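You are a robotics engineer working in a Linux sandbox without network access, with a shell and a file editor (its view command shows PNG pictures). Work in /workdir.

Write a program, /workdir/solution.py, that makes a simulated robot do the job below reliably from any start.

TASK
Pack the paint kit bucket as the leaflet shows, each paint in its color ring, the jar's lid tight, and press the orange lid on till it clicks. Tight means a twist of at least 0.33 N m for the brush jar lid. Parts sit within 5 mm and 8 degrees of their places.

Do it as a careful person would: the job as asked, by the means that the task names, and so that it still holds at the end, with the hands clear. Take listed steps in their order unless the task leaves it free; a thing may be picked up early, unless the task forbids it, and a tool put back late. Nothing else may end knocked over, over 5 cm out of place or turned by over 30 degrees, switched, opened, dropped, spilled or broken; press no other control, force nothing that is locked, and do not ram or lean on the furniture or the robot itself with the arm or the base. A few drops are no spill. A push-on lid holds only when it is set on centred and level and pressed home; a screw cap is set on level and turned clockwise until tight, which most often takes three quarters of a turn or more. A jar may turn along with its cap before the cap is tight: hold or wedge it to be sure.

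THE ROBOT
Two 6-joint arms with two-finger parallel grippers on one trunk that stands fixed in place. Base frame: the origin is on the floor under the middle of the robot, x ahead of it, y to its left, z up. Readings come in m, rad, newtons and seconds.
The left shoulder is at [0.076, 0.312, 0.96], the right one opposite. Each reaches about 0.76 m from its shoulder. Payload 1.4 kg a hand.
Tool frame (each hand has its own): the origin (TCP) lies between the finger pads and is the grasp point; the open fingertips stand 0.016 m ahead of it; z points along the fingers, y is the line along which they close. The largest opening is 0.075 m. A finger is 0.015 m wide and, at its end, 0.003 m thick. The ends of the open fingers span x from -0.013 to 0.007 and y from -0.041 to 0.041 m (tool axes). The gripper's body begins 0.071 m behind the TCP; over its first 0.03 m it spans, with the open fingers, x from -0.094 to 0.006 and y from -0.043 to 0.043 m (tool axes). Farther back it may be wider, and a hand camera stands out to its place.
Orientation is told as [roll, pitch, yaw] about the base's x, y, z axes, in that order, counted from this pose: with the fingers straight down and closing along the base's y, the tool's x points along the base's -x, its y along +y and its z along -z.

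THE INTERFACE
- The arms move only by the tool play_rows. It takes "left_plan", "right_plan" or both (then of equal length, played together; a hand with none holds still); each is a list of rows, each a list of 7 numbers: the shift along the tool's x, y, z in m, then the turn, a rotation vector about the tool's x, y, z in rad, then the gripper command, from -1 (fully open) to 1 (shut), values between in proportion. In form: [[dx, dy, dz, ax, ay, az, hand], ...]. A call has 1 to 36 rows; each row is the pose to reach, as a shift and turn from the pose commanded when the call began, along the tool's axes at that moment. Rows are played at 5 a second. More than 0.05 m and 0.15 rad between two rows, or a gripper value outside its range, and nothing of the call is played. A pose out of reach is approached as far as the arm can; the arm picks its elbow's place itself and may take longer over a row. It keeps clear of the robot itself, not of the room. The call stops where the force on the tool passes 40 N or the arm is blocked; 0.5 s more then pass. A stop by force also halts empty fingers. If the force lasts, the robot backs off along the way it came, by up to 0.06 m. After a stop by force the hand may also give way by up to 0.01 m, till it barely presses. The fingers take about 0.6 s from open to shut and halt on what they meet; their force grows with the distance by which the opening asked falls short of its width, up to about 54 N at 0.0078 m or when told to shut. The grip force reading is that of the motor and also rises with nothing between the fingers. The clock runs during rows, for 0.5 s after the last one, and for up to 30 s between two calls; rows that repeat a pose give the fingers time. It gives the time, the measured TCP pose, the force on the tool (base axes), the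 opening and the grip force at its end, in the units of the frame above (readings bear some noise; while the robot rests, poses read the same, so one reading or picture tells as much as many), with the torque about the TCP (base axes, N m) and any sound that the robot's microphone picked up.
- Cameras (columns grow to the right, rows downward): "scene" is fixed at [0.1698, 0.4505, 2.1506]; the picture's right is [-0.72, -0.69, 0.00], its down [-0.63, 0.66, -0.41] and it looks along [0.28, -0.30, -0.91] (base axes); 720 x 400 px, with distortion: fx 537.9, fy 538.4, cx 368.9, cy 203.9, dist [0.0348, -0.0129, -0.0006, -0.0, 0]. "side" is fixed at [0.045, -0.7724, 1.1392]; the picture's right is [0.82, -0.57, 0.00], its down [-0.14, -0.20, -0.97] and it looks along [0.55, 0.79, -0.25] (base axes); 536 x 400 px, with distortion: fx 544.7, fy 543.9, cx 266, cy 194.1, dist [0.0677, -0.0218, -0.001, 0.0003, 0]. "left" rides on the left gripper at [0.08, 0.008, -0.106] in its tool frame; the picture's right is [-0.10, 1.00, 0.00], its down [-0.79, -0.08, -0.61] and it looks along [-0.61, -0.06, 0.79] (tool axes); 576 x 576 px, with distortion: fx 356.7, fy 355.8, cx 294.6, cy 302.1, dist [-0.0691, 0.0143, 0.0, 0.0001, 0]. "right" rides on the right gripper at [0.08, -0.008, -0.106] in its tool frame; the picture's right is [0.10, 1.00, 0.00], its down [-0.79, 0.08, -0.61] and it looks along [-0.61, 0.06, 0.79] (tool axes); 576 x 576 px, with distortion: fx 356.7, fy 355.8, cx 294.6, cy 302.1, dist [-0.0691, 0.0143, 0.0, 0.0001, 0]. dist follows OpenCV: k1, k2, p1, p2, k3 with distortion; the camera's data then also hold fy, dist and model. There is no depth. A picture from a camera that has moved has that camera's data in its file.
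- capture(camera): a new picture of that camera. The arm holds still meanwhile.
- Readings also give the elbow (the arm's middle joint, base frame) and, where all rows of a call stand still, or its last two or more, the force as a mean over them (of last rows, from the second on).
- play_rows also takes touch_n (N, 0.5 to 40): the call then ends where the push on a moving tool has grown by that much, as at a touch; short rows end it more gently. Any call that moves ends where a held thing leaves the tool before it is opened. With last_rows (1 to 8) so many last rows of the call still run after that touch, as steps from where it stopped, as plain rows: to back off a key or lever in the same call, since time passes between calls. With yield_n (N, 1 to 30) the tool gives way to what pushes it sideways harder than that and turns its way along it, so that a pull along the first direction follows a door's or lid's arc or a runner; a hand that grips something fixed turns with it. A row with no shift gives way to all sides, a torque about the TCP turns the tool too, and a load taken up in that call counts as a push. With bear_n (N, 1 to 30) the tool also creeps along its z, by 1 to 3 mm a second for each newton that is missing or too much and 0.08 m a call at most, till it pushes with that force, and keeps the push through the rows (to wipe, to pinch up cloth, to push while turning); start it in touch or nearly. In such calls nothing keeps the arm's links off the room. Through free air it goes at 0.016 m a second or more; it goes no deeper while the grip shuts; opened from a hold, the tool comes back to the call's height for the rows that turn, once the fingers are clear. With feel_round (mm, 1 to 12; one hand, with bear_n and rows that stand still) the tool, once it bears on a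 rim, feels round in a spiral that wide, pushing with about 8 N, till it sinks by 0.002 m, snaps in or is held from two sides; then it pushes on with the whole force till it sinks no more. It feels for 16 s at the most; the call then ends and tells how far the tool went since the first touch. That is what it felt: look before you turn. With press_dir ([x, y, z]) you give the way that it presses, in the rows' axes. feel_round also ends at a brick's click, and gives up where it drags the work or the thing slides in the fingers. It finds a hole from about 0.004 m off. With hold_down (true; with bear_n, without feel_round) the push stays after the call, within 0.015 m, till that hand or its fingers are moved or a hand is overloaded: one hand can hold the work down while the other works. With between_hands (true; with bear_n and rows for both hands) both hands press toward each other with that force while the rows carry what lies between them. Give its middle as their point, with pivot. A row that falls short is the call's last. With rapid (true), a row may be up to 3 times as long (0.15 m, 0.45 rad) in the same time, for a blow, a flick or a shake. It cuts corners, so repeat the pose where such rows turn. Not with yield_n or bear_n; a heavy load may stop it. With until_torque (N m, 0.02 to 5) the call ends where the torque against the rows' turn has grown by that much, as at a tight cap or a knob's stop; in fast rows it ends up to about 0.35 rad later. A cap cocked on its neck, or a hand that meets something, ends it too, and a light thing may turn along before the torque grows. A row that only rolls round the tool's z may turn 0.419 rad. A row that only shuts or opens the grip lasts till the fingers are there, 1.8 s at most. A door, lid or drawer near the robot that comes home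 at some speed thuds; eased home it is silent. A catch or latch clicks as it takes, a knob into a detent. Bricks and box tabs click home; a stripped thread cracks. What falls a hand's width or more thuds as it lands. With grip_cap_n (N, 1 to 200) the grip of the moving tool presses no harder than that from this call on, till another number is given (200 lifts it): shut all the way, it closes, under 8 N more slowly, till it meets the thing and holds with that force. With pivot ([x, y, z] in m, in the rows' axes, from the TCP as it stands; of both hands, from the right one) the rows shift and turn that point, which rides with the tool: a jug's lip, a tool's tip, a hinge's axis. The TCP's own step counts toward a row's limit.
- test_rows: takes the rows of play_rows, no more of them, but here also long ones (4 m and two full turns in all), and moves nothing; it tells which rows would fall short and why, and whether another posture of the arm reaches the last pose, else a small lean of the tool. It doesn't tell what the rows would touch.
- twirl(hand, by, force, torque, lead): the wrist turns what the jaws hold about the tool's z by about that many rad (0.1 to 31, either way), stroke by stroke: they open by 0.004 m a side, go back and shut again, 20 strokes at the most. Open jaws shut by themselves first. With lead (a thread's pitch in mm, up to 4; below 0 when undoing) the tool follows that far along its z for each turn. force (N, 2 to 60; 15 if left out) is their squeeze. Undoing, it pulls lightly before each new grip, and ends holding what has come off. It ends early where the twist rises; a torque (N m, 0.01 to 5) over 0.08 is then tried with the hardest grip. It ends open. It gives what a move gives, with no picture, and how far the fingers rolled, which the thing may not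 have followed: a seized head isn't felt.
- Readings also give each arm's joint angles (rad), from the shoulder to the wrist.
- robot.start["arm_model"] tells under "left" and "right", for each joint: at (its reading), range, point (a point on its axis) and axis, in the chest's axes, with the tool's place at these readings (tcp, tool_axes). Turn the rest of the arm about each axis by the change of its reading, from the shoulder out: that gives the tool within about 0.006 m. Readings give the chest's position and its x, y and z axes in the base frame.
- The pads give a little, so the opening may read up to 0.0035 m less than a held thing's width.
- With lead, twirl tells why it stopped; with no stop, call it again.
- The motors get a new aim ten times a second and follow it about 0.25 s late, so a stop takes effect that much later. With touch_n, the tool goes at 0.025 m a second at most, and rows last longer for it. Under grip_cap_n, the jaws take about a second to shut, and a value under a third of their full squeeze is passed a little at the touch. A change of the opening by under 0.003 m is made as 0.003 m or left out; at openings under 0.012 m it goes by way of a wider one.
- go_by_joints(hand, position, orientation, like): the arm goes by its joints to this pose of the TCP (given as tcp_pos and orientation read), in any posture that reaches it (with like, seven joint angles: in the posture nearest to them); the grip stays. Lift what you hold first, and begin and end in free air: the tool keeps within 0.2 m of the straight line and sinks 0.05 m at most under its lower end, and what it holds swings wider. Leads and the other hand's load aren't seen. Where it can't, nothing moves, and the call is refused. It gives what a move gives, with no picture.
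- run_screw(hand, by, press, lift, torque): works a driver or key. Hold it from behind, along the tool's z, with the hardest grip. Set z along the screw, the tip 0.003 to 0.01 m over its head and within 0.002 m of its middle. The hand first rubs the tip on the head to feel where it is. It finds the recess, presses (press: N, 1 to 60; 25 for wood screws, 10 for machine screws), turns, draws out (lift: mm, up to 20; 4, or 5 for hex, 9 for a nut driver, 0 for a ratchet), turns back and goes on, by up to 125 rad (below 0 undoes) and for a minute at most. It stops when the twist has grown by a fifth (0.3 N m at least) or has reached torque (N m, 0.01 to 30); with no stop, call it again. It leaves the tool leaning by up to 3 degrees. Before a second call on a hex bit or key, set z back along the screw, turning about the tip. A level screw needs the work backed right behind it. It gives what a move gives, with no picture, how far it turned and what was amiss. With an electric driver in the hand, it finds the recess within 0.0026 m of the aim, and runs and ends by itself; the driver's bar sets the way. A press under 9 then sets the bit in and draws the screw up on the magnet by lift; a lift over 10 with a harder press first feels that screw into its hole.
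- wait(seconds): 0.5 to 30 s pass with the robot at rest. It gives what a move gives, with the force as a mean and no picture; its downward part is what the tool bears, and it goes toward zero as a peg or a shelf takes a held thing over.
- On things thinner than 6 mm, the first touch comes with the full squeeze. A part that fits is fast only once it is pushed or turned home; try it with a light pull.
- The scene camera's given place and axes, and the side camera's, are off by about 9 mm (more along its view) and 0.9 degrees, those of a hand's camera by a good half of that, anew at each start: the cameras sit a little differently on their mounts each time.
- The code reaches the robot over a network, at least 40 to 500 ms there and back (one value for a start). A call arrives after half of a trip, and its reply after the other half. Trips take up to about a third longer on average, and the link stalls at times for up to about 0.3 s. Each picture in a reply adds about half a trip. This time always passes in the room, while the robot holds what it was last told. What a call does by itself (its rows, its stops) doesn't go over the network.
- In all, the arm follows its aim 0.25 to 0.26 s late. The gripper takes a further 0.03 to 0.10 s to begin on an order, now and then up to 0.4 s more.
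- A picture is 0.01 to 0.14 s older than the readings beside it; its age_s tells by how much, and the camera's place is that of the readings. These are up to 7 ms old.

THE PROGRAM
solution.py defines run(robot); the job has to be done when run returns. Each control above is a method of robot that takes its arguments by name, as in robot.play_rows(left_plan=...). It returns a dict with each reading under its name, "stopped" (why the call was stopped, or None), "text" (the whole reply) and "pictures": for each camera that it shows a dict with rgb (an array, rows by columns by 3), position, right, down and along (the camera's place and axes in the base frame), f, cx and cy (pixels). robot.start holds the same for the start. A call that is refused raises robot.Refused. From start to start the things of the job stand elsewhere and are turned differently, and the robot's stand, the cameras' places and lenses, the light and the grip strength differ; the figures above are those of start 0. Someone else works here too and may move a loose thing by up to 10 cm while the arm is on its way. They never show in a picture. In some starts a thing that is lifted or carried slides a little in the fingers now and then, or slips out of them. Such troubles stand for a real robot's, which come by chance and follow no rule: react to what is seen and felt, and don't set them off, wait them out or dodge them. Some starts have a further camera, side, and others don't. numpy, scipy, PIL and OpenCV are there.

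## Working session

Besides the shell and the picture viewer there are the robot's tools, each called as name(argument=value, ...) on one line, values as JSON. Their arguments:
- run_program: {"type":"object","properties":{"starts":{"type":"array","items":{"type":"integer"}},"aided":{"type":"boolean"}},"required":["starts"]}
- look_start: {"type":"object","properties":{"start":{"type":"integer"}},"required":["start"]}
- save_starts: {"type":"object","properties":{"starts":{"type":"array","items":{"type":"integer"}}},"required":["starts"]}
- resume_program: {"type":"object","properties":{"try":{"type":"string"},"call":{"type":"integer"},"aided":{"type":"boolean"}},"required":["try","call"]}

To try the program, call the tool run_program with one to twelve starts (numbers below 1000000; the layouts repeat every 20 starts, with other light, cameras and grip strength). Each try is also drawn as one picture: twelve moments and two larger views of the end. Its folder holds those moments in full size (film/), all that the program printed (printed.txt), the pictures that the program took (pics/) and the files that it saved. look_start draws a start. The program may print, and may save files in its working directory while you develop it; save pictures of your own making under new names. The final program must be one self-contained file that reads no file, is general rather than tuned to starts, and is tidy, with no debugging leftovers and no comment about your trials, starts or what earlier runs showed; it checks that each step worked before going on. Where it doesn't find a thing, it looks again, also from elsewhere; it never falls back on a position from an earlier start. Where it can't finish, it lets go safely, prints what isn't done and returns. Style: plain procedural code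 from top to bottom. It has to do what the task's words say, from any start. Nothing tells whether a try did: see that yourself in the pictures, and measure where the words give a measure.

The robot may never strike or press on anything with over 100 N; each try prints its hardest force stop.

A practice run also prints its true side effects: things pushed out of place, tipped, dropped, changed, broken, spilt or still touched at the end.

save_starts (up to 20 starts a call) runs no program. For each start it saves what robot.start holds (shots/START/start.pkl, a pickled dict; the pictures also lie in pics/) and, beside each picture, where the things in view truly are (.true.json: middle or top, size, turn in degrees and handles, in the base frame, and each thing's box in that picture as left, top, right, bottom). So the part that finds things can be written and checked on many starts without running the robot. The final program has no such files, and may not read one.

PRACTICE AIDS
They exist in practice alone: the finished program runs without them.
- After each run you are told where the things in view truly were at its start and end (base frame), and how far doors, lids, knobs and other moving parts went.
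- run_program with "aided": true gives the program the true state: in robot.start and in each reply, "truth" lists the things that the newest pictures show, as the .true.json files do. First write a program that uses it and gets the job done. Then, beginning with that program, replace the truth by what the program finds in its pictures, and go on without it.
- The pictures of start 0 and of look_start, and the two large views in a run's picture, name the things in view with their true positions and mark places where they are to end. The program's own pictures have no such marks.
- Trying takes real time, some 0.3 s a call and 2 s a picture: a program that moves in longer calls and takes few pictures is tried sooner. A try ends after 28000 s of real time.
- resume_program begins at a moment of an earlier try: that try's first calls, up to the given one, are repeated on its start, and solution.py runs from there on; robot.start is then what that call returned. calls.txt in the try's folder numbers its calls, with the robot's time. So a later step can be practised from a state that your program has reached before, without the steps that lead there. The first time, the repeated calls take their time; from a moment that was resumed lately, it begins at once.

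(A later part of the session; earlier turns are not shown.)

```bash
cd /workdir; cat src/e_move.py src/f_plan.py
```

```text
# ---------------------------------------------------------------- moving the arms

RUN_UPS = np.array(np.meshgrid([1, -1], [0], *[[1, -1]] * 4)).reshape(6, -1).T


def heed(w, reply):
    """Takes in the readings of a reply."""
    w.reply = reply
    w.clicks += any(line.startswith("heard") and ("snap" in line or "click" in line) for line in reply["text"].splitlines())
    for hand, arm in w.arms.items():
        q = solve(arm, tool_reading(reply, hand), np.array(reply[hand + "_joint angles"])[JOINTS])[0][0]
        keep, shake = np.exp(-norm(q - arm.q) / 0.6), arm.slots[2]
        w.x[shake] *= keep
        w.P[shake, :] *= keep
        w.P[:, shake] *= keep
        loosen(w, shake, SHAKE * np.sqrt(1 - keep ** 2))
        arm.way = np.clip(arm.way + (q - arm.q) / 0.003, -1, 1)
        arm.q, arm.opening = q, reply[hand + "_opening"]
    refresh(w, w.x)


def rows_for(arm, aims):
    steps = inv(chain(arm, arm.aim)[0]) @ chain(arm, np.array(aims))[0]
    return np.c_[steps[:, :3, 3], rotvec(steps), np.full(len(steps), arm.grip)].tolist()


def play(w, arm, aims, **options):
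    """Plays joint aims as rows. Returns whether all of them were played."""
    reply = w.robot.play_rows(**{arm.name + "_plan": rows_for(arm, aims)}, **options)
    heed(w, reply)
    whole = not reply["stopped"] and "out of reach" not in reply["text"]
    arm.aim, arm.strain = (aims[-1], arm.strain) if whole else (arm.q + arm.side * PLAY, np.zeros(6))
    if "now the measured one" in reply["text"]:
        arm.aim, arm.side, arm.strain = arm.q, np.zeros(6), np.zeros(6)
    return whole


def strain_for(arm, q, push):
    """How far the aim has to lie beyond the soft joints for the tool to push down with this force."""
    T, points, axes = chain(arm, q)
    return np.cross(axes, T[:3, 3] - points) @ (-push * Z) / STIFFNESS


def travel(w, arm, path, pace=1.0, rest=2, push=0.0):
    """Goes through a list of joint readings. The aim runs ahead of each joint by the play that friction gives it."""
    corners, q, moved = [arm.aim], arm.q, 0
    for target in path:
        step = np.where(np.abs(target - q) > 7e-4, target - q, 0)
        side, strain = np.where(step != 0, np.sign(step), arm.side), strain_for(arm, target, push)
        corners.append(corners[-1] + (side - arm.side) * PLAY)
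        corners.append(corners[-1] + step + strain - arm.strain)
        q, arm.side, arm.strain, moved = q + step, side, strain, moved + np.abs(step)
    line = np.concatenate([[corners[0]], *[between(a, b, 8) for a, b in zip(corners, corners[1:])]])
    T = chain(arm, line)[0]
    strides = gap(T[:-1], T[1:])
    effort = np.maximum(norm(strides[:, :3]) / 0.04, norm(strides[:, 3:]) / 0.12)
    slack = np.arange(len(effort)) // 8 % 2 == 0
    clock = np.r_[0, np.cumsum(effort / np.where(slack, 1, pace) + 1e-9)]
    ticks = np.r_[between(0, clock[-1] - min(0.35, 0.3 * clock[-1]), int(np.ceil(clock[-1]))), [clock[-1]] * rest, clock[-1]]
    aims = np.clip(np.stack([np.interp(ticks, clock, column) for column in line.T], 1), *(arm.limits + [-0.08, -0.02]).T)
    whole = all(play(w, arm, aims[k:k + 36]) for k in range(0, len(aims), 36))
    if whole:
        arm.way = np.where(moved > 0.02, arm.side, arm.way)
        refresh(w, w.x)
    return whole


def ease(w, arm):
    """Lets the aim sink back to where the arm is, so that it neither bears nor presses."""
    arm.side, arm.strain = np.zeros((2, 6))
    play(w, arm, between(arm.aim, arm.q, 1 + int(np.abs(arm.aim - arm.q).sum() / 0.06)))


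def set_fingers(w, arm, opening):
    arm.grip = float(np.clip(1 - opening / 0.0375, -1, 1))
    play(w, arm, [arm.aim] * 3)


def miss_of(arm, T, point):
    """The shift of a point of the tool, and the turn, that are missing to the pose T."""
    return np.r_[apply(T, point) - apply(arm.T, point), rotvec(T @ inv(arm.T))]


def home_in(w, arm, T, point=np.zeros(3), within=MM, tries=3):
    """Brings the tool to a nearby pose by the readings, caring most for one of its points. Returns the miss there.

    The joints stick on short moves, so the tool comes down on the pose with a run-up in each joint but the stiffest.
    """
    for _ in range(tries):
        miss = miss_of(arm, T, point)
        if norm(miss * [1, 1, 0.25, 0.04, 0.04, 0.04]) < within:
            break
        tool, points, axes = chain(arm, arm.q)
        J = np.c_[np.cross(axes, apply(tool, point) - points), 0.08 * axes] * np.abs(RUN_UPS[:1].T)
        steer = np.linalg.solve(J @ J.T + 0.008 ** 2 * np.eye(6), J * [1, 1, 1, 0.08, 0.08, 0.08])
        target, sinking = arm.q + steer @ miss, -0.012 * steer[:, 2]
        if norm(miss * [1, 1, 0.7, 0.3, 0.3, 0.3]) > 0.009:
            target, margin = (a[0] for a in reach(w, arm, T, arm.q))
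            if margin < 0.02:
                break
        runs = np.where(np.abs(sinking) > 0.015, sinking, 0.015 * RUN_UPS)
        run = runs[(norm((runs - sinking) @ J[:, :3]) + 0.5 * MM * (np.sign(runs) != arm.side).sum(1)).argmin()]
        target = target - np.abs(RUN_UPS[0]) * (np.sign(run) - arm.way) * w.x[arm.joint_slot[12:]]
        travel(w, arm, [target - run, target], 0.15)
    return miss_of(arm, T, point)


# ---------------------------------------------------------------- keeping clear

def gripper(arm, opening):
    """Points on the hand in its tool frame, each with the room that it needs."""
    ribs = np.array([[(6.5, 0, 15), (7.5, 0, -15), (8, 1, -31), (8, 2, -55), (8, 3, -70)],
                     [(6.5, 2.5, 15), (8, 7, -15), (8, 13, -31), (8.5, 22, -55), (8.5, 24, -70)],
                     [(-6, 0, 15), (-29, 0, -15), (-45, 1, -31), (-94, 3, -54), (-94, 3, -70)],
                     [(-6, 2.5, 15), (-29, 5, -15), (-45, 10, -31), (-94, 20, -54), (-94, 20, -70)]]) * MM
    faces = np.concatenate(between(ribs[:2], ribs[2:], 4)[:3])
    finger = np.concatenate([between(a, b, int(norm(b - a) / pitch) + 1) for lines, pitch in ((ribs, 4 * MM), (faces, 12 * MM))
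                             for line in lines for a, b in zip(line, line[1:])] + [ribs[:, 0]])
    corners = np.array([(6, 45, -71), (-94, 45, -71), (-94, -45, -71), (6, -45, -71), (6, 45, -71)]) * MM
    body = np.concatenate([between(a, b, 14) for a, b in zip(corners, corners[1:])] + [between(corners[0], corners[2], 6)])
    balls = np.r_[between((-44 * MM, 0, -0.08), (-44 * MM, 0, -0.26), 6), between((0, 0, -0.14), arm.given_mount[:3, 3], 5)]
    P = np.concatenate([*on_fingers(finger, opening), body, balls])
    needs = np.r_[np.where(P[:-11, 2] > 8 * MM, -4, 0), [38] * 6, [8] * 4, 18] * MM
    return P, needs


def clearance(arm, T, opening, things, load=None, far=0.012):
    """The least room that the hand, with the points of a load, has among things at each of the poses T, up to far."""
    P, needs = gripper(arm, opening)
    if load is not None:
        P, needs = np.r_[P, load], np.r_[needs, np.zeros(len(load))]
    P = apply(T, P)
    standing, bulky = [t for t in things if t.name != "mat"], needs > 0
    space = np.empty(P.shape[:-1])
    space[..., bulky], space[..., ~bulky] = room(standing, P[..., bulky, :], 0.065), room(standing, P[..., ~bulky, :], far)
    return ((np.minimum(space, P[..., 2]) if len(standing) < len(things) else space) - needs).min(-1, initial=far)


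def tip_point(w, arm):
    """The point of the tool that matters most: the foot of what it holds, else the grasp point."""
    return apply(inv(arm.T), w.things[arm.holds].T[:3, 3]) if arm.holds else np.zeros(3)


def column(w, arm, T, lifts, near):
    """Joint readings for the pose T raised by each lift, leaning forward no more than the arm needs; None where it can't."""
    pivot = apply(T, tip_point(w, arm))
    across = np.cross(unit(np.r_[pivot[:2] - arm.points[0, :2], 0]), Z)
    leans = frame(pivot) @ spin(across, np.arange(0, 42, 3) * DEG) @ frame(-pivot) @ T
    q, margin = reach(w, arm, np.stack([raised(leans, dz) for dz in lifts]), near)
    good = margin.reshape(len(lifts), -1) > 0.05
    return [row[fine.argmax()] if fine.any() else None for row, fine in zip(q.reshape(len(lifts), -1, 6), good)]


def go_over(w, arm, T):
    """Takes the tool up, across and down to the pose T, as low as is safe. Returns whether it got there."""
    goal = column(w, arm, T, [0], None)[0]
    if goal is None:
        return False
    things = known(w, family(w, arm.name))
    load = apply(inv(arm.T) @ w.things[arm.holds].T, w.things[arm.holds].skin[::3]) if arm.holds else None
    heights = np.arange(min(arm.T[2, 3], T[2, 3]), 0.34, 0.02)
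    up = column(w, arm, arm.T, np.maximum(heights - arm.T[2, 3], 0), arm.q)
    down = column(w, arm, T, np.maximum(heights - T[2, 3], 0), goal)
    ways = [k for k in range(len(heights)) if up[k] is not None and down[k] is not None]
    if not ways:
        return False
    opening = arm.opening if arm.holds else max(arm.opening, 0.0375 * (1 - arm.grip))
    rooms = [clearance(arm, true_tool(w, arm, between(up[k], down[k], 24)), opening, things, load, 0.025).min() for k in ways]
    top = ways[np.argmax(np.array(rooms) - 1e-5 * np.arange(len(ways)))]
    pace = 0.7 if arm.holds else 1.0
    rising = [up[k] for k in ways if k <= top and heights[k] > arm.T[2, 3] + 5 * MM]
    sinking = [down[k] for k in ways[::-1] if k < top and heights[k] > T[2, 3] + 5 * MM] + [goal]
    if rising and not travel(w, arm, rising, pace, rest=0):
        return False
    if heights[top] < T[2, 3] + 5 * MM:
        there = travel(w, arm, [goal], pace)
    else:
        there = travel(w, arm, [down[top]], pace, rest=0) and travel(w, arm, sinking, 0.6 * pace)
    if there and np.abs(arm.aim - arm.q - arm.side * PLAY).max() > 0.035:
        arm.aim = arm.q + arm.side * PLAY
    return there


def pointing(position, bearing, lean):
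    """The tool's pose at a position, its fingers leaning from straight down toward a bearing."""
    return frame(position) @ spin(Z, bearing) @ spin(-Y, lean) @ DOWN


def park(w, arm):
    """Takes an arm out of the way, to its own side."""
    side = np.sign(arm.points[0, 1])
    T = pointing(np.r_[arm.points[0, :2] + [0.21, 0.19 * side], 0.25], 0.5 * side, 0)
    if norm(arm.T[:3, 3] - T[:3, 3]) > 0.07:
        go_over(w, arm, T)
# ---------------------------------------------------------------- choosing grasps and spots

PAD = np.array([-2, 0, 5]) * MM
LEANS = np.array([-45, -30, -20, -10, 0, 8, 15, 22, 30, 37, 45, 52, 60]) * DEG
AWKWARD = 0.5 * np.abs(LEANS - 5 * DEG) + 2 * np.maximum(np.abs(LEANS) - 30 * DEG, 0)
GRIPS = dict(  # the point between the pads, the bearing and sideways slant of the fingers, and the width there
    paint=[((0, 0, 74), 0, 0, 26)], varnish=[((0, 0, 74), 0, 0, 32)], jar=[((0, 0, 70), 0, 0, 38.8)],
    cap=[((0, 0, 13), 0, 0, 45)], closed=[((0, 0, 76), 0, 0, 45)], dauber=[((0, 0, 28), 0, 0, 14)],
    brush=[((x, -8, z), yaw, slant, 16) for yaw in (90, -90)
           for x, z, slant in ((0, 12, 0), (2, 13.6, 20), (-2, 13.6, -20), (3.5, 14.6, 28), (-3.5, 14.6, -28))],
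    caddy=[((0, y, 74), yaw, 0, 10.2) for y in (0, -15, 15) for yaw in (90, -90)],
    tray=[((0, 0, 24), yaw, 0, width) for yaw, width in ((90, 9.2), (-90, 9.2), (0, 56))],
    lid=[((0, y, 30), yaw, 0, 14) for y in (0, -15, 15) for yaw in (90, -90)],
    bucket=[((x, y, 122), 0, 0, 2.8) for x in (0, -20, 20) for y in (-108.4, 108.4)]
    + [((-78, 0, 122), yaw, 0, 2.8) for yaw in (90, -90)])


def grasps_of(w, name):
    """Each way to hold a thing: the tool's pose in the thing's frame, the width there, and what speaks against it."""
    grasps, widths, against = [], [], []
    kind = "paint" if name in PAINTS else "closed" if name == w.things["cap"].parent else name.split()[0]
    for point, yaw, slant, width in GRIPS[kind]:
        grasps.append(frame(np.multiply(point, MM)) @ spin(Y, slant * DEG) @ pointing(np.zeros(3), yaw * DEG, LEANS) @ frame(-PAD))
        widths.append(np.full(len(LEANS), width * MM))
        against.append((name != "bucket") * abs(point[1]) / 100 + abs(slant) / 40 + AWKWARD)
    return np.concatenate(grasps), np.concatenate(widths), np.concatenate(against)


def alike(name, T):
    """The poses that come to the same as T for a thing: all turns of it if it is round."""
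    return T @ spin(Z, np.arange(0, 1 if name in TURNS else 360, 15) * DEG)


def posed(w, name, T):
    """A copy of a thing at another pose."""
    return Record(**{**vars(w.things[name]), "T": T})


def merits(w, arm, T, opening, things, lift, target=()):
    """How good tool poses T are, there and on the way up by lift: -1 if out of reach, the room lacking if too tight."""
    shape, T = T.shape[:-2], T.reshape(-1, 4, 4)
    opening, merit = np.broadcast_to(opening, shape).ravel(), np.full(len(T), -1.0)
    k = np.flatnonzero((T[:, 2, 2] < -0.3) & (norm(apply(T, [(-0.044, 0, -0.24)])[:, 0, :2] - arm.points[0, :2]) < 0.56))
    margin = np.zeros(len(T))
    for dz in (0, lift):
        if len(k):
            found = reach(w, arm, raised(T[k], dz))[1]
            margin[k] = np.minimum(margin[k], found) if dz else found
            k = k[margin[k] > 0.07]
    standing = [t for t in things if t.name != "mat"]
    for width in np.unique(opening[k]):
        m = k[opening[k] == width]
        space = np.min([clearance(arm, raised(T[m], dz), width, standing) for dz in (0, 0.015, 0.04)], 0)
        least = np.minimum(space, clearance(arm, T[m], width, [w.things["mat"], *target]))
        merit[m] = np.where(least > 0, 1.5 * np.sqrt(np.clip(space / 0.012, 0, 1)) + 0.8 * np.minimum(margin[m] / 0.2, 1), least)
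    return merit.reshape(shape)


def sighted(arm, merit, T, spot, things):
    """The merits of tool poses T, lessened where other things hide a spot from the hand's camera."""
    eyes = apply(T[merit > 0], [arm.given_mount[:3, 3]])
    lines = eyes + (spot - eyes) * np.linspace(0, 0.88, 24)[:, None]
    merit[merit > 0] *= np.where(room(things, lines, 0.005).min(1) > 0, 1, 0.4)
    return merit


def wide(width):
    return np.minimum(width + 0.018, 0.075)


def holds_on(w, name, T, things):
    """For each hand the grasps that it can take on a thing at T, with their merits and the tool's poses."""
    grasps, widths, against = grasps_of(w, name)
    tools, holds = alike(name, T)[None] @ grasps[:, None], []
    for arm in w.arms.values():
        merit = merits(w, arm, tools, wide(widths)[:, None], things, 0.03, [posed(w, name, T)])
        merit = sighted(arm, merit, tools, apply(T, w.things[name].high * [0, 0, 0.7]), things)
        best, k = (merit - 1e-3 * norm(rotvec(tools @ DOWN))).argmax(1), np.flatnonzero(merit.max(1) > 0)
        if len(k):
            holds.append(Record(arm=arm, merit=merit.max(1)[k], tools=tools[k, best[k]], grasps=grasps[k], widths=widths[k],
                                against=against[k]))
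    return holds


def holds_now(w, name, things):
    """The same for a thing where it is; if it is in a hand, just that grasp."""
    thing = w.things[name]
    if thing.parent not in HANDS:
        return holds_on(w, name, thing.T, things)
    arm = w.arms[thing.parent]
    return [Record(arm=arm, merit=np.array([2.0]), tools=arm.T[None], grasps=(inv(thing.T) @ arm.T)[None],
                   widths=np.array([arm.width]), against=np.zeros(1))]


def leaving(w, arm, name, seat, things, grasps, widths):
    """For each grasp its best merit at a seat, and the thing's pose, turn and drop for that."""
    turns, drops = alike(name, np.eye(4)), np.linspace(0, seat.drop, 3 if seat.drop else 1)
    poses = np.concatenate([raised(seat_pose(w, seat) @ turns, dz) for dz in drops])
    merit = np.concatenate([merits(w, arm, part[None] @ grasps[:, None], widths[:, None] + 0.007, things, seat.entry - dz + 0.008)
                            for part, dz in zip(np.split(poses, len(drops)), drops)], 1)
    poised = raised(seat_pose(w, seat), seat.entry + 5 * MM)
    merit = sighted(arm, merit, (poised @ np.tile(turns, (len(drops), 1, 1)))[None] @ grasps[:, None], poised[:3, 3], things)
    merit = np.where(merit > 0, merit * (1 - 6 * np.repeat(drops, len(turns))), merit)
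    best = (merit - 1e-4 * norm(rotvec(poses[None] @ grasps[:, None] @ DOWN))).argmax(1)
    return merit.max(1), turns[best % len(turns)], drops[best // len(turns)]


def seat_on(parent, local, entry=0.0, drop=0.0, hands=HANDS):
    """A place for a thing: entry is how far above it the thing begins to go in, drop how far it may be let fall."""
    return Record(parent=parent, local=local, entry=entry, drop=drop, hands=hands)


def seat_pose(w, seat):
    return node_of(w, seat.parent, w.x)[0] @ seat.local


def plan_carry(w, name, holds, seat, things):
    """The best of these holds to take a thing to a seat, or None."""
    best = None
    for hold in (hold for hold in holds if hold.arm.name in seat.hands):
        there = leaving(w, hold.arm, name, seat, things, hold.grasps, hold.widths)[0]
        total = np.where(there > 0, 2 + np.minimum(there, hold.merit) + 0.3 * (there + hold.merit) - hold.against, 0)
        i = total.argmax()
        if total[i] > (best.merit if best else 0):
            best = Record(arm=hold.arm, tool=hold.tools[i], width=hold.widths[i], opening=wide(hold.widths[i]), merit=total[i])
    return best
```

```bash
cd /workdir; cat src/g_find.py src/h_carry.py
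```

```text
# ---------------------------------------------------------------- finding things

LARGE = ["lid", "caddy", "tray", "bucket"]
PLAIN = 0.6


def rests_of(thing):
    """How a thing may rest on the mat: upright, or on its side too if it is a bottle that was lost."""
    side = frame(thing.high[0] * Z) @ spin(X, np.pi / 2) @ frame(-thing.high[2] / 2 * Z)
    return [np.eye(4), side] if thing.known and thing.name in HOLES else [np.eye(4)]


def locate(w, names, pics, centre=None, radius=None):
    """Searches pictures for things, on the whole mat or round a centre. The plainest finds are taken first."""
    if centre is None:
        mat = w.things["mat"]
        centre, radius = mat.T[:2, 3], np.abs(mat.T[:2, :2]) @ mat.high[:2]

    def best(name):
        return max((search(w, pic, name, centre, radius, rest) for pic in pics for rest in rests_of(w.things[name])),
                   key=lambda find: find[0])

    finds, taken = {name: best(name) for name in names}, []
    for _ in range(3 * len(names)):
        name = max(finds, key=lambda n: finds[n][0], default=None)
        if name is None or finds[name][0] < PLAIN:
            break
        T = finds.pop(name)[1]
        if vacant(w, name, T[:3, 3], 0.005):
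            turns = T @ spin(Z, np.arange(symmetry(name)) * 2 * np.pi / symmetry(name))
            put(w, name, None, turns[norm(rotvec(turns @ inv(w.things[name].T))).argmin()], 5 * ON_MAT)
            taken.append(name)
        else:
            finds[name] = best(name)
    return taken


def make_way(w, arm):
    for other in w.arms.values():
        if other is not arm:
            park(w, other)


def view_from(w, arm, spot):
    """Takes a picture from high up, with a spot of the table near its middle."""
    toward = spot[:2] - arm.points[0, :2]
    out = np.clip(norm(toward) - 0.08, 0.25, 0.42)
    stand, lean = arm.points[0, :2] + unit(toward) * out, np.clip(1.8 * (norm(toward) - out), 12 * DEG, 35 * DEG)
    make_way(w, arm)
    go_over(w, arm, pointing(np.r_[stand, 0.235], np.arctan2(*toward[::-1]), lean))
    if arm.opening < 0.07:
        set_fingers(w, arm, 0.075)
    return look(w, arm.name)


def views(w, arms):
    """Pictures of each arm's half of the mat."""
    mat = w.things["mat"].T[:3, 3]
    for arm in arms:
        for y in (0.33, 0.07):
            yield view_from(w, arm, mat + [-0.05, y * np.sign(arm.points[0, 1]), 0])


def find_mat(w, pic):
    """Finds the mat in the picture from above, trying other heights of the table if need be."""
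    found = []
    for rise in (0, -0.04, 0.04, -0.08, 0.08):
        trial = Record(**{**vars(pic), "C": raised(pic.C, -rise)})
        found.append((*search(w, trial, "mat", (0.58, 0), (0.15, 0.15)), rise))
        if found[-1][0] > 0.2:
            break
    _, T, rise = max(found, key=lambda find: find[0])
    if T is None:
        raise RuntimeError("the mat was not found")
    w.level += rise
    put(w, "mat", None, T, 20 * ON_MAT * [1, 1, 0, 0, 0, 0.2])
    pic.C = raised(pic.C, -rise)


def unknown(w):
    return [name for name, thing in w.things.items() if not thing.known]


def survey(w):
    """Finds the large things from above, and then all the rest from the hands."""
    for hand, arm in w.arms.items():
        prepare(w, hand, w.robot.start["pictures"][hand])
        park(w, arm)
    above = take_picture(w, "scene")
    find_mat(w, above)
    locate(w, LARGE, [above])
    for thing in known(w):
        loosen(w, thing.slot, 0.02 * ON_MAT * [1, 1, 0, 0, 0, 0.1])
    fit(w, above)
    pics = list(views(w, w.arms.values()))
    locate(w, [name for name in unknown(w) if name in LARGE], pics)
    locate(w, unknown(w), pics)
    for name in unknown(w):
        hunt(w, name)


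def shows(pic, names, share=0.4):
    """Whether a good share of these things' edges were where they should be in a picture."""
    return matched(pic.support, names) > share and sum(pic.support.get(name, (0, 0))[1] for name in names) >= 10


def missing(w, pic, thing):
    """Whether a picture shows plainly that a thing is not where it should be."""
    if pic.support.get(thing.name, (0, 0))[1] <= 25 or shows(pic, [thing.name], 0.25):
        return False
    return agreement(pic, pic.C, thing, known(w, [thing.name]), grey_of(w, pic, pic.C)) < 0.25


def observe(w, arm):
    """Looks with a hand's camera, and notes what is no longer where it stood."""
    pic = look(w, arm.name)
    for thing in known(w, ["mat"]):
        if shows(pic, [thing.name], 0.55):
            thing.doubted = False
        elif thing.parent is None and missing(w, pic, thing):
            thing.doubted = True
    return pic


def hunt(w, name):
    """Looks for a lost thing from one place after another."""
    thing = w.things[name]
    arms = sorted((a for a in w.arms.values() if not a.holds), key=lambda a: norm(a.points[0] - thing.T[:3, 3]))
    if thing.known:
        pic = view_from(w, arms[0], thing.T[:3, 3])
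        there = shows(pic, family(w, name), 0.3 if thing.parent else 0.5)
        if there or locate(w, [name], [pic], thing.T[:2, 3], np.array([0.12, 0.12])):
            thing.doubted = False
            look(w, arms[0].name)
            return
    for pic in views(w, arms):
        if locate(w, [name], [pic]):
            return
    for arm in arms:
        park(w, arm)
    if not locate(w, [name], [look(w, "scene")]):
        raise RuntimeError(f"the {name} was not found")


def upright(T):
    """The pose on the mat under T."""
    return frame(T[:3, 3] * [1, 1, 0]) @ spin(Z, yaw_of(T))


def still_held(arm):
    return arm.opening > max(arm.shut - 0.003, MM)


def check_grips(w):
    """Notes a thing that has left the fingers. It is to be looked for under the hand."""
    for arm in w.arms.values():
        if arm.holds and not still_held(arm):
            thing, seat, arm.holds = w.things[arm.holds], SEATS.get(arm.holds), None
            if seat and norm((seat_pose(w, seat) - thing.T)[:2, 3]) < 0.012:
                put(w, thing.name, seat.parent, seat_pose(w, seat), IN_SEAT)
            else:
                put(w, thing.name, None, upright(thing.T), 5 * ON_MAT)
            thing.doubted = True


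def settle_doubts(w):
    check_grips(w)
    for thing in known(w):
        if thing.doubted:
            hunt(w, thing.name)
# ---------------------------------------------------------------- taking and setting down

POISED = 7 * MM
PECKS = np.array([(0, 0, 0), (0, 0, 0), (-2.5, 0, 0), (0, 2.5, 0), (2.5, 0, 0), (0, -2.5, 0),
                  (-3, 3, 0), (3, 3, 0), (3, -3, 0), (-3, -3, 0)]) * MM


def lifted(w, arm, T, heights, pace=0.5):
    """Takes the tool straight through the pose T raised by each height."""
    path = [q for q in column(w, arm, T, heights, arm.q) if q is not None]
    return bool(path) and travel(w, arm, path, pace)


def approach(w, name, plan):
    """Brings the open fingers round a thing, by a look from above it and one from close by. Returns whether they are there."""
    arm, thing = plan.arm, w.things[name]
    start = thing.T
    grasp = inv(start) @ plan.tool
    others = known(w, ["mat", *family(w, name)])
    space = min(clearance(arm, plan.tool, plan.opening, others), 8 * MM)
    make_way(w, arm)
    arm.grip = 1 - plan.opening / 0.0375
    if not go_over(w, arm, raised(plan.tool, 0.05)):
        return False
    if not shows(observe(w, arm), family(w, name)):
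        thing.doubted = True
        return False
    if norm(thing.T[:3, 3] - start[:3, 3]) > 0.015 or clearance(arm, thing.T @ grasp, plan.opening, others) < space - 2 * MM:
        return False
    home_in(w, arm, raised(thing.T @ grasp, 0.035), within=2.5 * MM)
    lifted(w, arm, thing.T @ grasp, [0.015, 0])
    for _ in range(3):
        if not shows(observe(w, arm), family(w, name), 0.3) or norm(thing.T[:3, 3] - start[:3, 3]) > 0.02:
            lifted(w, arm, arm.T, [0.025, 0.05])
            thing.doubted = True
            return False
        if norm(miss_of(arm, thing.T @ grasp, PAD)[:3]) < 2 * MM:
            break
        if norm(home_in(w, arm, thing.T @ grasp, PAD, 1.2 * MM)[:3]) < 1.5 * MM:
            break
    return True


def clasp(w, plan):
    """Shuts the fingers. Unless they stop at the planned width, they open again and withdraw."""
    set_fingers(w, plan.arm, 0)
    if max(plan.width - 0.008, MM) < plan.arm.opening < plan.width + 0.003:
        plan.arm.width, plan.arm.shut = plan.width, plan.arm.opening
        return True
    set_fingers(w, plan.arm, plan.opening)
    lifted(w, plan.arm, plan.arm.T, [0.025, 0.05])
    return False


def take(w, name, plan):
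    """Grips a thing. Returns whether the fingers hold it."""
    arm, thing = plan.arm, w.things[name]
    grasp = inv(thing.T) @ plan.tool
    if not approach(w, name, plan):
        return False
    held = inv(arm.T) @ thing.T
    if not clasp(w, plan):
        loosen(w, thing.slot, 0.005 * ON_MAT)
        return False
    put(w, name, arm.name, arm.T @ clamped(held, grasp), IN_HAND)
    arm.holds = name
    return True


def clamped(held, grasp):
    """A thing's pose in the tool frame once the pads have centred it and squared it up."""
    pinched = apply(grasp, PAD)
    across = held[:3, :3] @ grasp[:3, 1]
    R = turn(np.cross(across, Y)) @ held[:3, :3]
    return frame(apply(held, pinched) * [1, 0, 1] - R @ pinched, R)


def goal_of(w, arm, seat, height):
    """The tool's pose that brings the held thing to a height over its seat."""
    return raised(seat_pose(w, seat), height) @ inv(w.things[arm.holds].T) @ arm.T


def short_of(w, arm, seat, height):
    return miss_of(arm, goal_of(w, arm, seat, height), tip_point(w, arm))


def all_clear(w, arm, seat):
    """Looks, and tells whether the thing is still held and all round its seat is as it was."""
    observe(w, arm)
    spot = seat_pose(w, seat)[:3, 3]
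    return still_held(arm) and not any(t.doubted and norm(t.T[:3, 3] - spot) < 0.3 for t in known(w))


def line_up(w, arm, seat, height, within):
    """Brings the held thing to a height over its seat, by sight. Returns whether all was clear."""
    for _ in range(4):
        if not all_clear(w, arm, seat):
            return False
        if norm(short_of(w, arm, seat, height) * [1, 1, 0.2, 0.03, 0.03, 0.03]) < within:
            break
        home_in(w, arm, goal_of(w, arm, seat, height), tip_point(w, arm), 0.8 * within)
    return True


def height_over(w, arm, seat):
    return -short_of(w, arm, seat, 0)[2]


def lower(w, arm, seat):
    """Lowers the held thing straight down, feeling first whether it goes into its seat. Returns whether it did."""
    def sinks(depth, need):
        lifted(w, arm, arm.T, [max(seat.entry - depth, seat.drop - 3 * MM) - height_over(w, arm, seat)], 0.06)
        if depth > 0.01:
            look(w, arm.name)
        return height_over(w, arm, seat) < seat.entry - need

    if seat.entry and not (sinks(0.009, 0.004) and sinks(0.016, min(0.007, 0.55 * seat.entry))):
        return False
    for _ in range(2):
        left = height_over(w, arm, seat) - seat.drop
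        if left > 2 * MM:
            lifted(w, arm, arm.T, -between(0, min(left + 2 * MM, 0.06), 1 + int(left / 0.02)), 0.3 if seat.entry else 0.15)
    return height_over(w, arm, seat) < seat.drop + 0.012


def peck(w, arm, seat):
    """Tries the held thing on its seat, then round it, learning from each touch. Returns whether it went in."""
    for aside in PECKS:
        aim = seat_on(seat.parent, frame(aside) @ seat.local)
        if not line_up(w, arm, aim, seat.entry + POISED, 1.2 * MM if seat.entry else 3.5 * MM):
            break
        if lower(w, arm, seat):
            return True
        ease(w, arm)
        if abs(height_over(w, arm, seat) - seat.entry) < 5 * MM:
            touches(w, arm.holds, seat.parent, seat.local[2, 3] + seat.entry)
        lifted(w, arm, arm.T, [seat.entry + POISED - height_over(w, arm, seat)])
    return False


def bring_in(w, arm, seat):
    """Takes the held thing into a seat without letting go. Returns the seat as it was used, or None if it failed."""
    thing = w.things[arm.holds]
    things = known(w, family(w, thing.name))
    merit, turned, drop = leaving(w, arm, thing.name, seat, things, (inv(thing.T) @ arm.T)[None], np.array([arm.width]))
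    seat = seat_on(seat.parent, seat.local @ turned[0], seat.entry, drop[0])
    shaft = apply(raised(seat_pose(w, seat), np.arange(0, 0.14, 0.02)), thing.skin[::4])
    near = [apply(t.T, t.skin)[:, 2].max() for t in things if room([t], shaft).min() < 0.02]
    over, poised = max(near, default=0) - seat_pose(w, seat)[2, 3] + 0.025, seat.entry + POISED
    make_way(w, arm)
    if merit[0] < -4 * MM or not go_over(w, arm, goal_of(w, arm, seat, over)) or not all_clear(w, arm, seat):
        return None
    home_in(w, arm, goal_of(w, arm, seat, over - 0.008), tip_point(w, arm), 2.5 * MM)
    lifted(w, arm, goal_of(w, arm, seat, 0), np.linspace(over - 0.008, poised, 2 + int((over - poised) / 0.03))[1:])
    if peck(w, arm, seat):
        return seat
    ease(w, arm)
    lifted(w, arm, arm.T, np.linspace(0, over - poised, 4)[1:])
    return None


def let_go(w, arm, seat):
    """Opens the fingers a little and lifts them off. Returns whether what they held is seen to stay in the seat."""
    thing, arm.holds = w.things[arm.holds], None
    if seat.parent:
        put(w, thing.name, seat.parent, seat_pose(w, seat), IN_SEAT)
    else:
        put(w, thing.name, None, upright(thing.T), 2 * ON_MAT)
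    ease(w, arm)
    set_fingers(w, arm, arm.width + 0.007)
    lifted(w, arm, arm.T, [0.02, 0.045])
    thing.doubted = missing(w, observe(w, arm), thing)
    return not thing.doubted


def set_down(w, arm, seat):
    """Puts the held thing in a seat and lets go. Returns whether it is seen to stand there."""
    seat = bring_in(w, arm, seat)
    return seat is not None and let_go(w, arm, seat)


def free_spots(w, name, things, hand):
    """Poses on the mat with room for a thing, the roomiest and handiest first."""
    mat, skin = w.things["mat"], w.things[name].skin
    grid = np.mgrid[mat.low[0]:mat.high[0]:0.006, mat.low[1]:mat.high[1]:0.012, 0:1].reshape(3, -1).T
    turns = spin(Z, np.array([0, -np.pi / 2, np.pi / 2] if name.startswith("brush") else [0.0]))
    T = (frame(apply(mat.T, grid) * [1, 1, 0])[:, None] @ turns).reshape(-1, 4, 4)
    far = norm(T[:, :2, 3] - w.arms[hand].points[0, :2])
    T, far = T[far < 0.56], far[far < 0.56]
    P = apply(T, skin[::1 + len(skin) // 40])
    space = room([t for t in things if t.name != "mat"], P).min(1)
    inner = apply(inv(mat.T), 0.7 * P + 0.3 * T[:, None, :3, 3])
    good = (space > 7 * MM) & vacant(w, name, T[:, :3, 3]) & (np.abs(inner[..., :2]) < mat.high[:2]).all((1, 2))
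    spots = []
    for spot in T[good][np.argsort((np.maximum(far, 0.4) - 8 * np.minimum(space, 0.025))[good])]:
        if all(norm(spot[:3, 3] - other[:3, 3]) > 0.05 or norm(spot[:3, 0] - other[:3, 0]) > 1 for other in spots):
            spots.append(spot)
    return spots


def stopover(w, name, seat, now, then):
    """A free spot that a thing can be brought to among the things now, and later be taken from to its seat."""
    holds = holds_now(w, name, now)
    best, best_merit = None, 0
    for hand in HANDS:
        for spot in free_spots(w, name, now + then, hand)[:6]:
            first = plan_carry(w, name, holds, seat_on(None, spot), now)
            onward = plan_carry(w, name, holds_on(w, name, spot, then), seat, then) if first or best_merit < 1 else None
            merit = onward and (first.merit + onward.merit if first else 0.1 * onward.merit)
            if merit and merit > best_merit:
                best, best_merit = seat_on(None, spot), merit
    if best is None:
        raise RuntimeError(f"no way was found to bring the {name} to its place")
    return best


def seated(w, name, seat):
    """Whether a thing is known to sit in a seat."""
    thing = w.things[name]
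    off = gap(alike(name, seat_pose(w, seat)), thing.T) * [1, 1, 1, 1, 1, name in TURNS]
    return thing.parent == seat.parent and not thing.doubted and norm(off[0, :3]) < 4.5 * MM and norm(off[:, 3:]).min() < 6.5 * DEG


def carry(w, name, choose_seat):
    """Brings a thing to the seat that choose_seat gives, by way of a free spot where no hand can do it in one go."""
    for _ in range(10):
        settle_doubts(w)
        things, goal = known(w, family(w, name)), choose_seat(w, name)
        if seated(w, name, goal):
            return
        holds = holds_now(w, name, things)
        seat, plan = goal, plan_carry(w, name, holds, goal, things)
        if not plan:
            seat = stopover(w, name, goal, things, things)
            plan = plan_carry(w, name, holds, seat, things)
        if not plan:
            break
        if (plan.arm.holds or take(w, name, plan)) and set_down(w, plan.arm, seat) and seat is goal and not seat.parent:
            return
    raise RuntimeError(f"the {name} could not be brought to its place")
```

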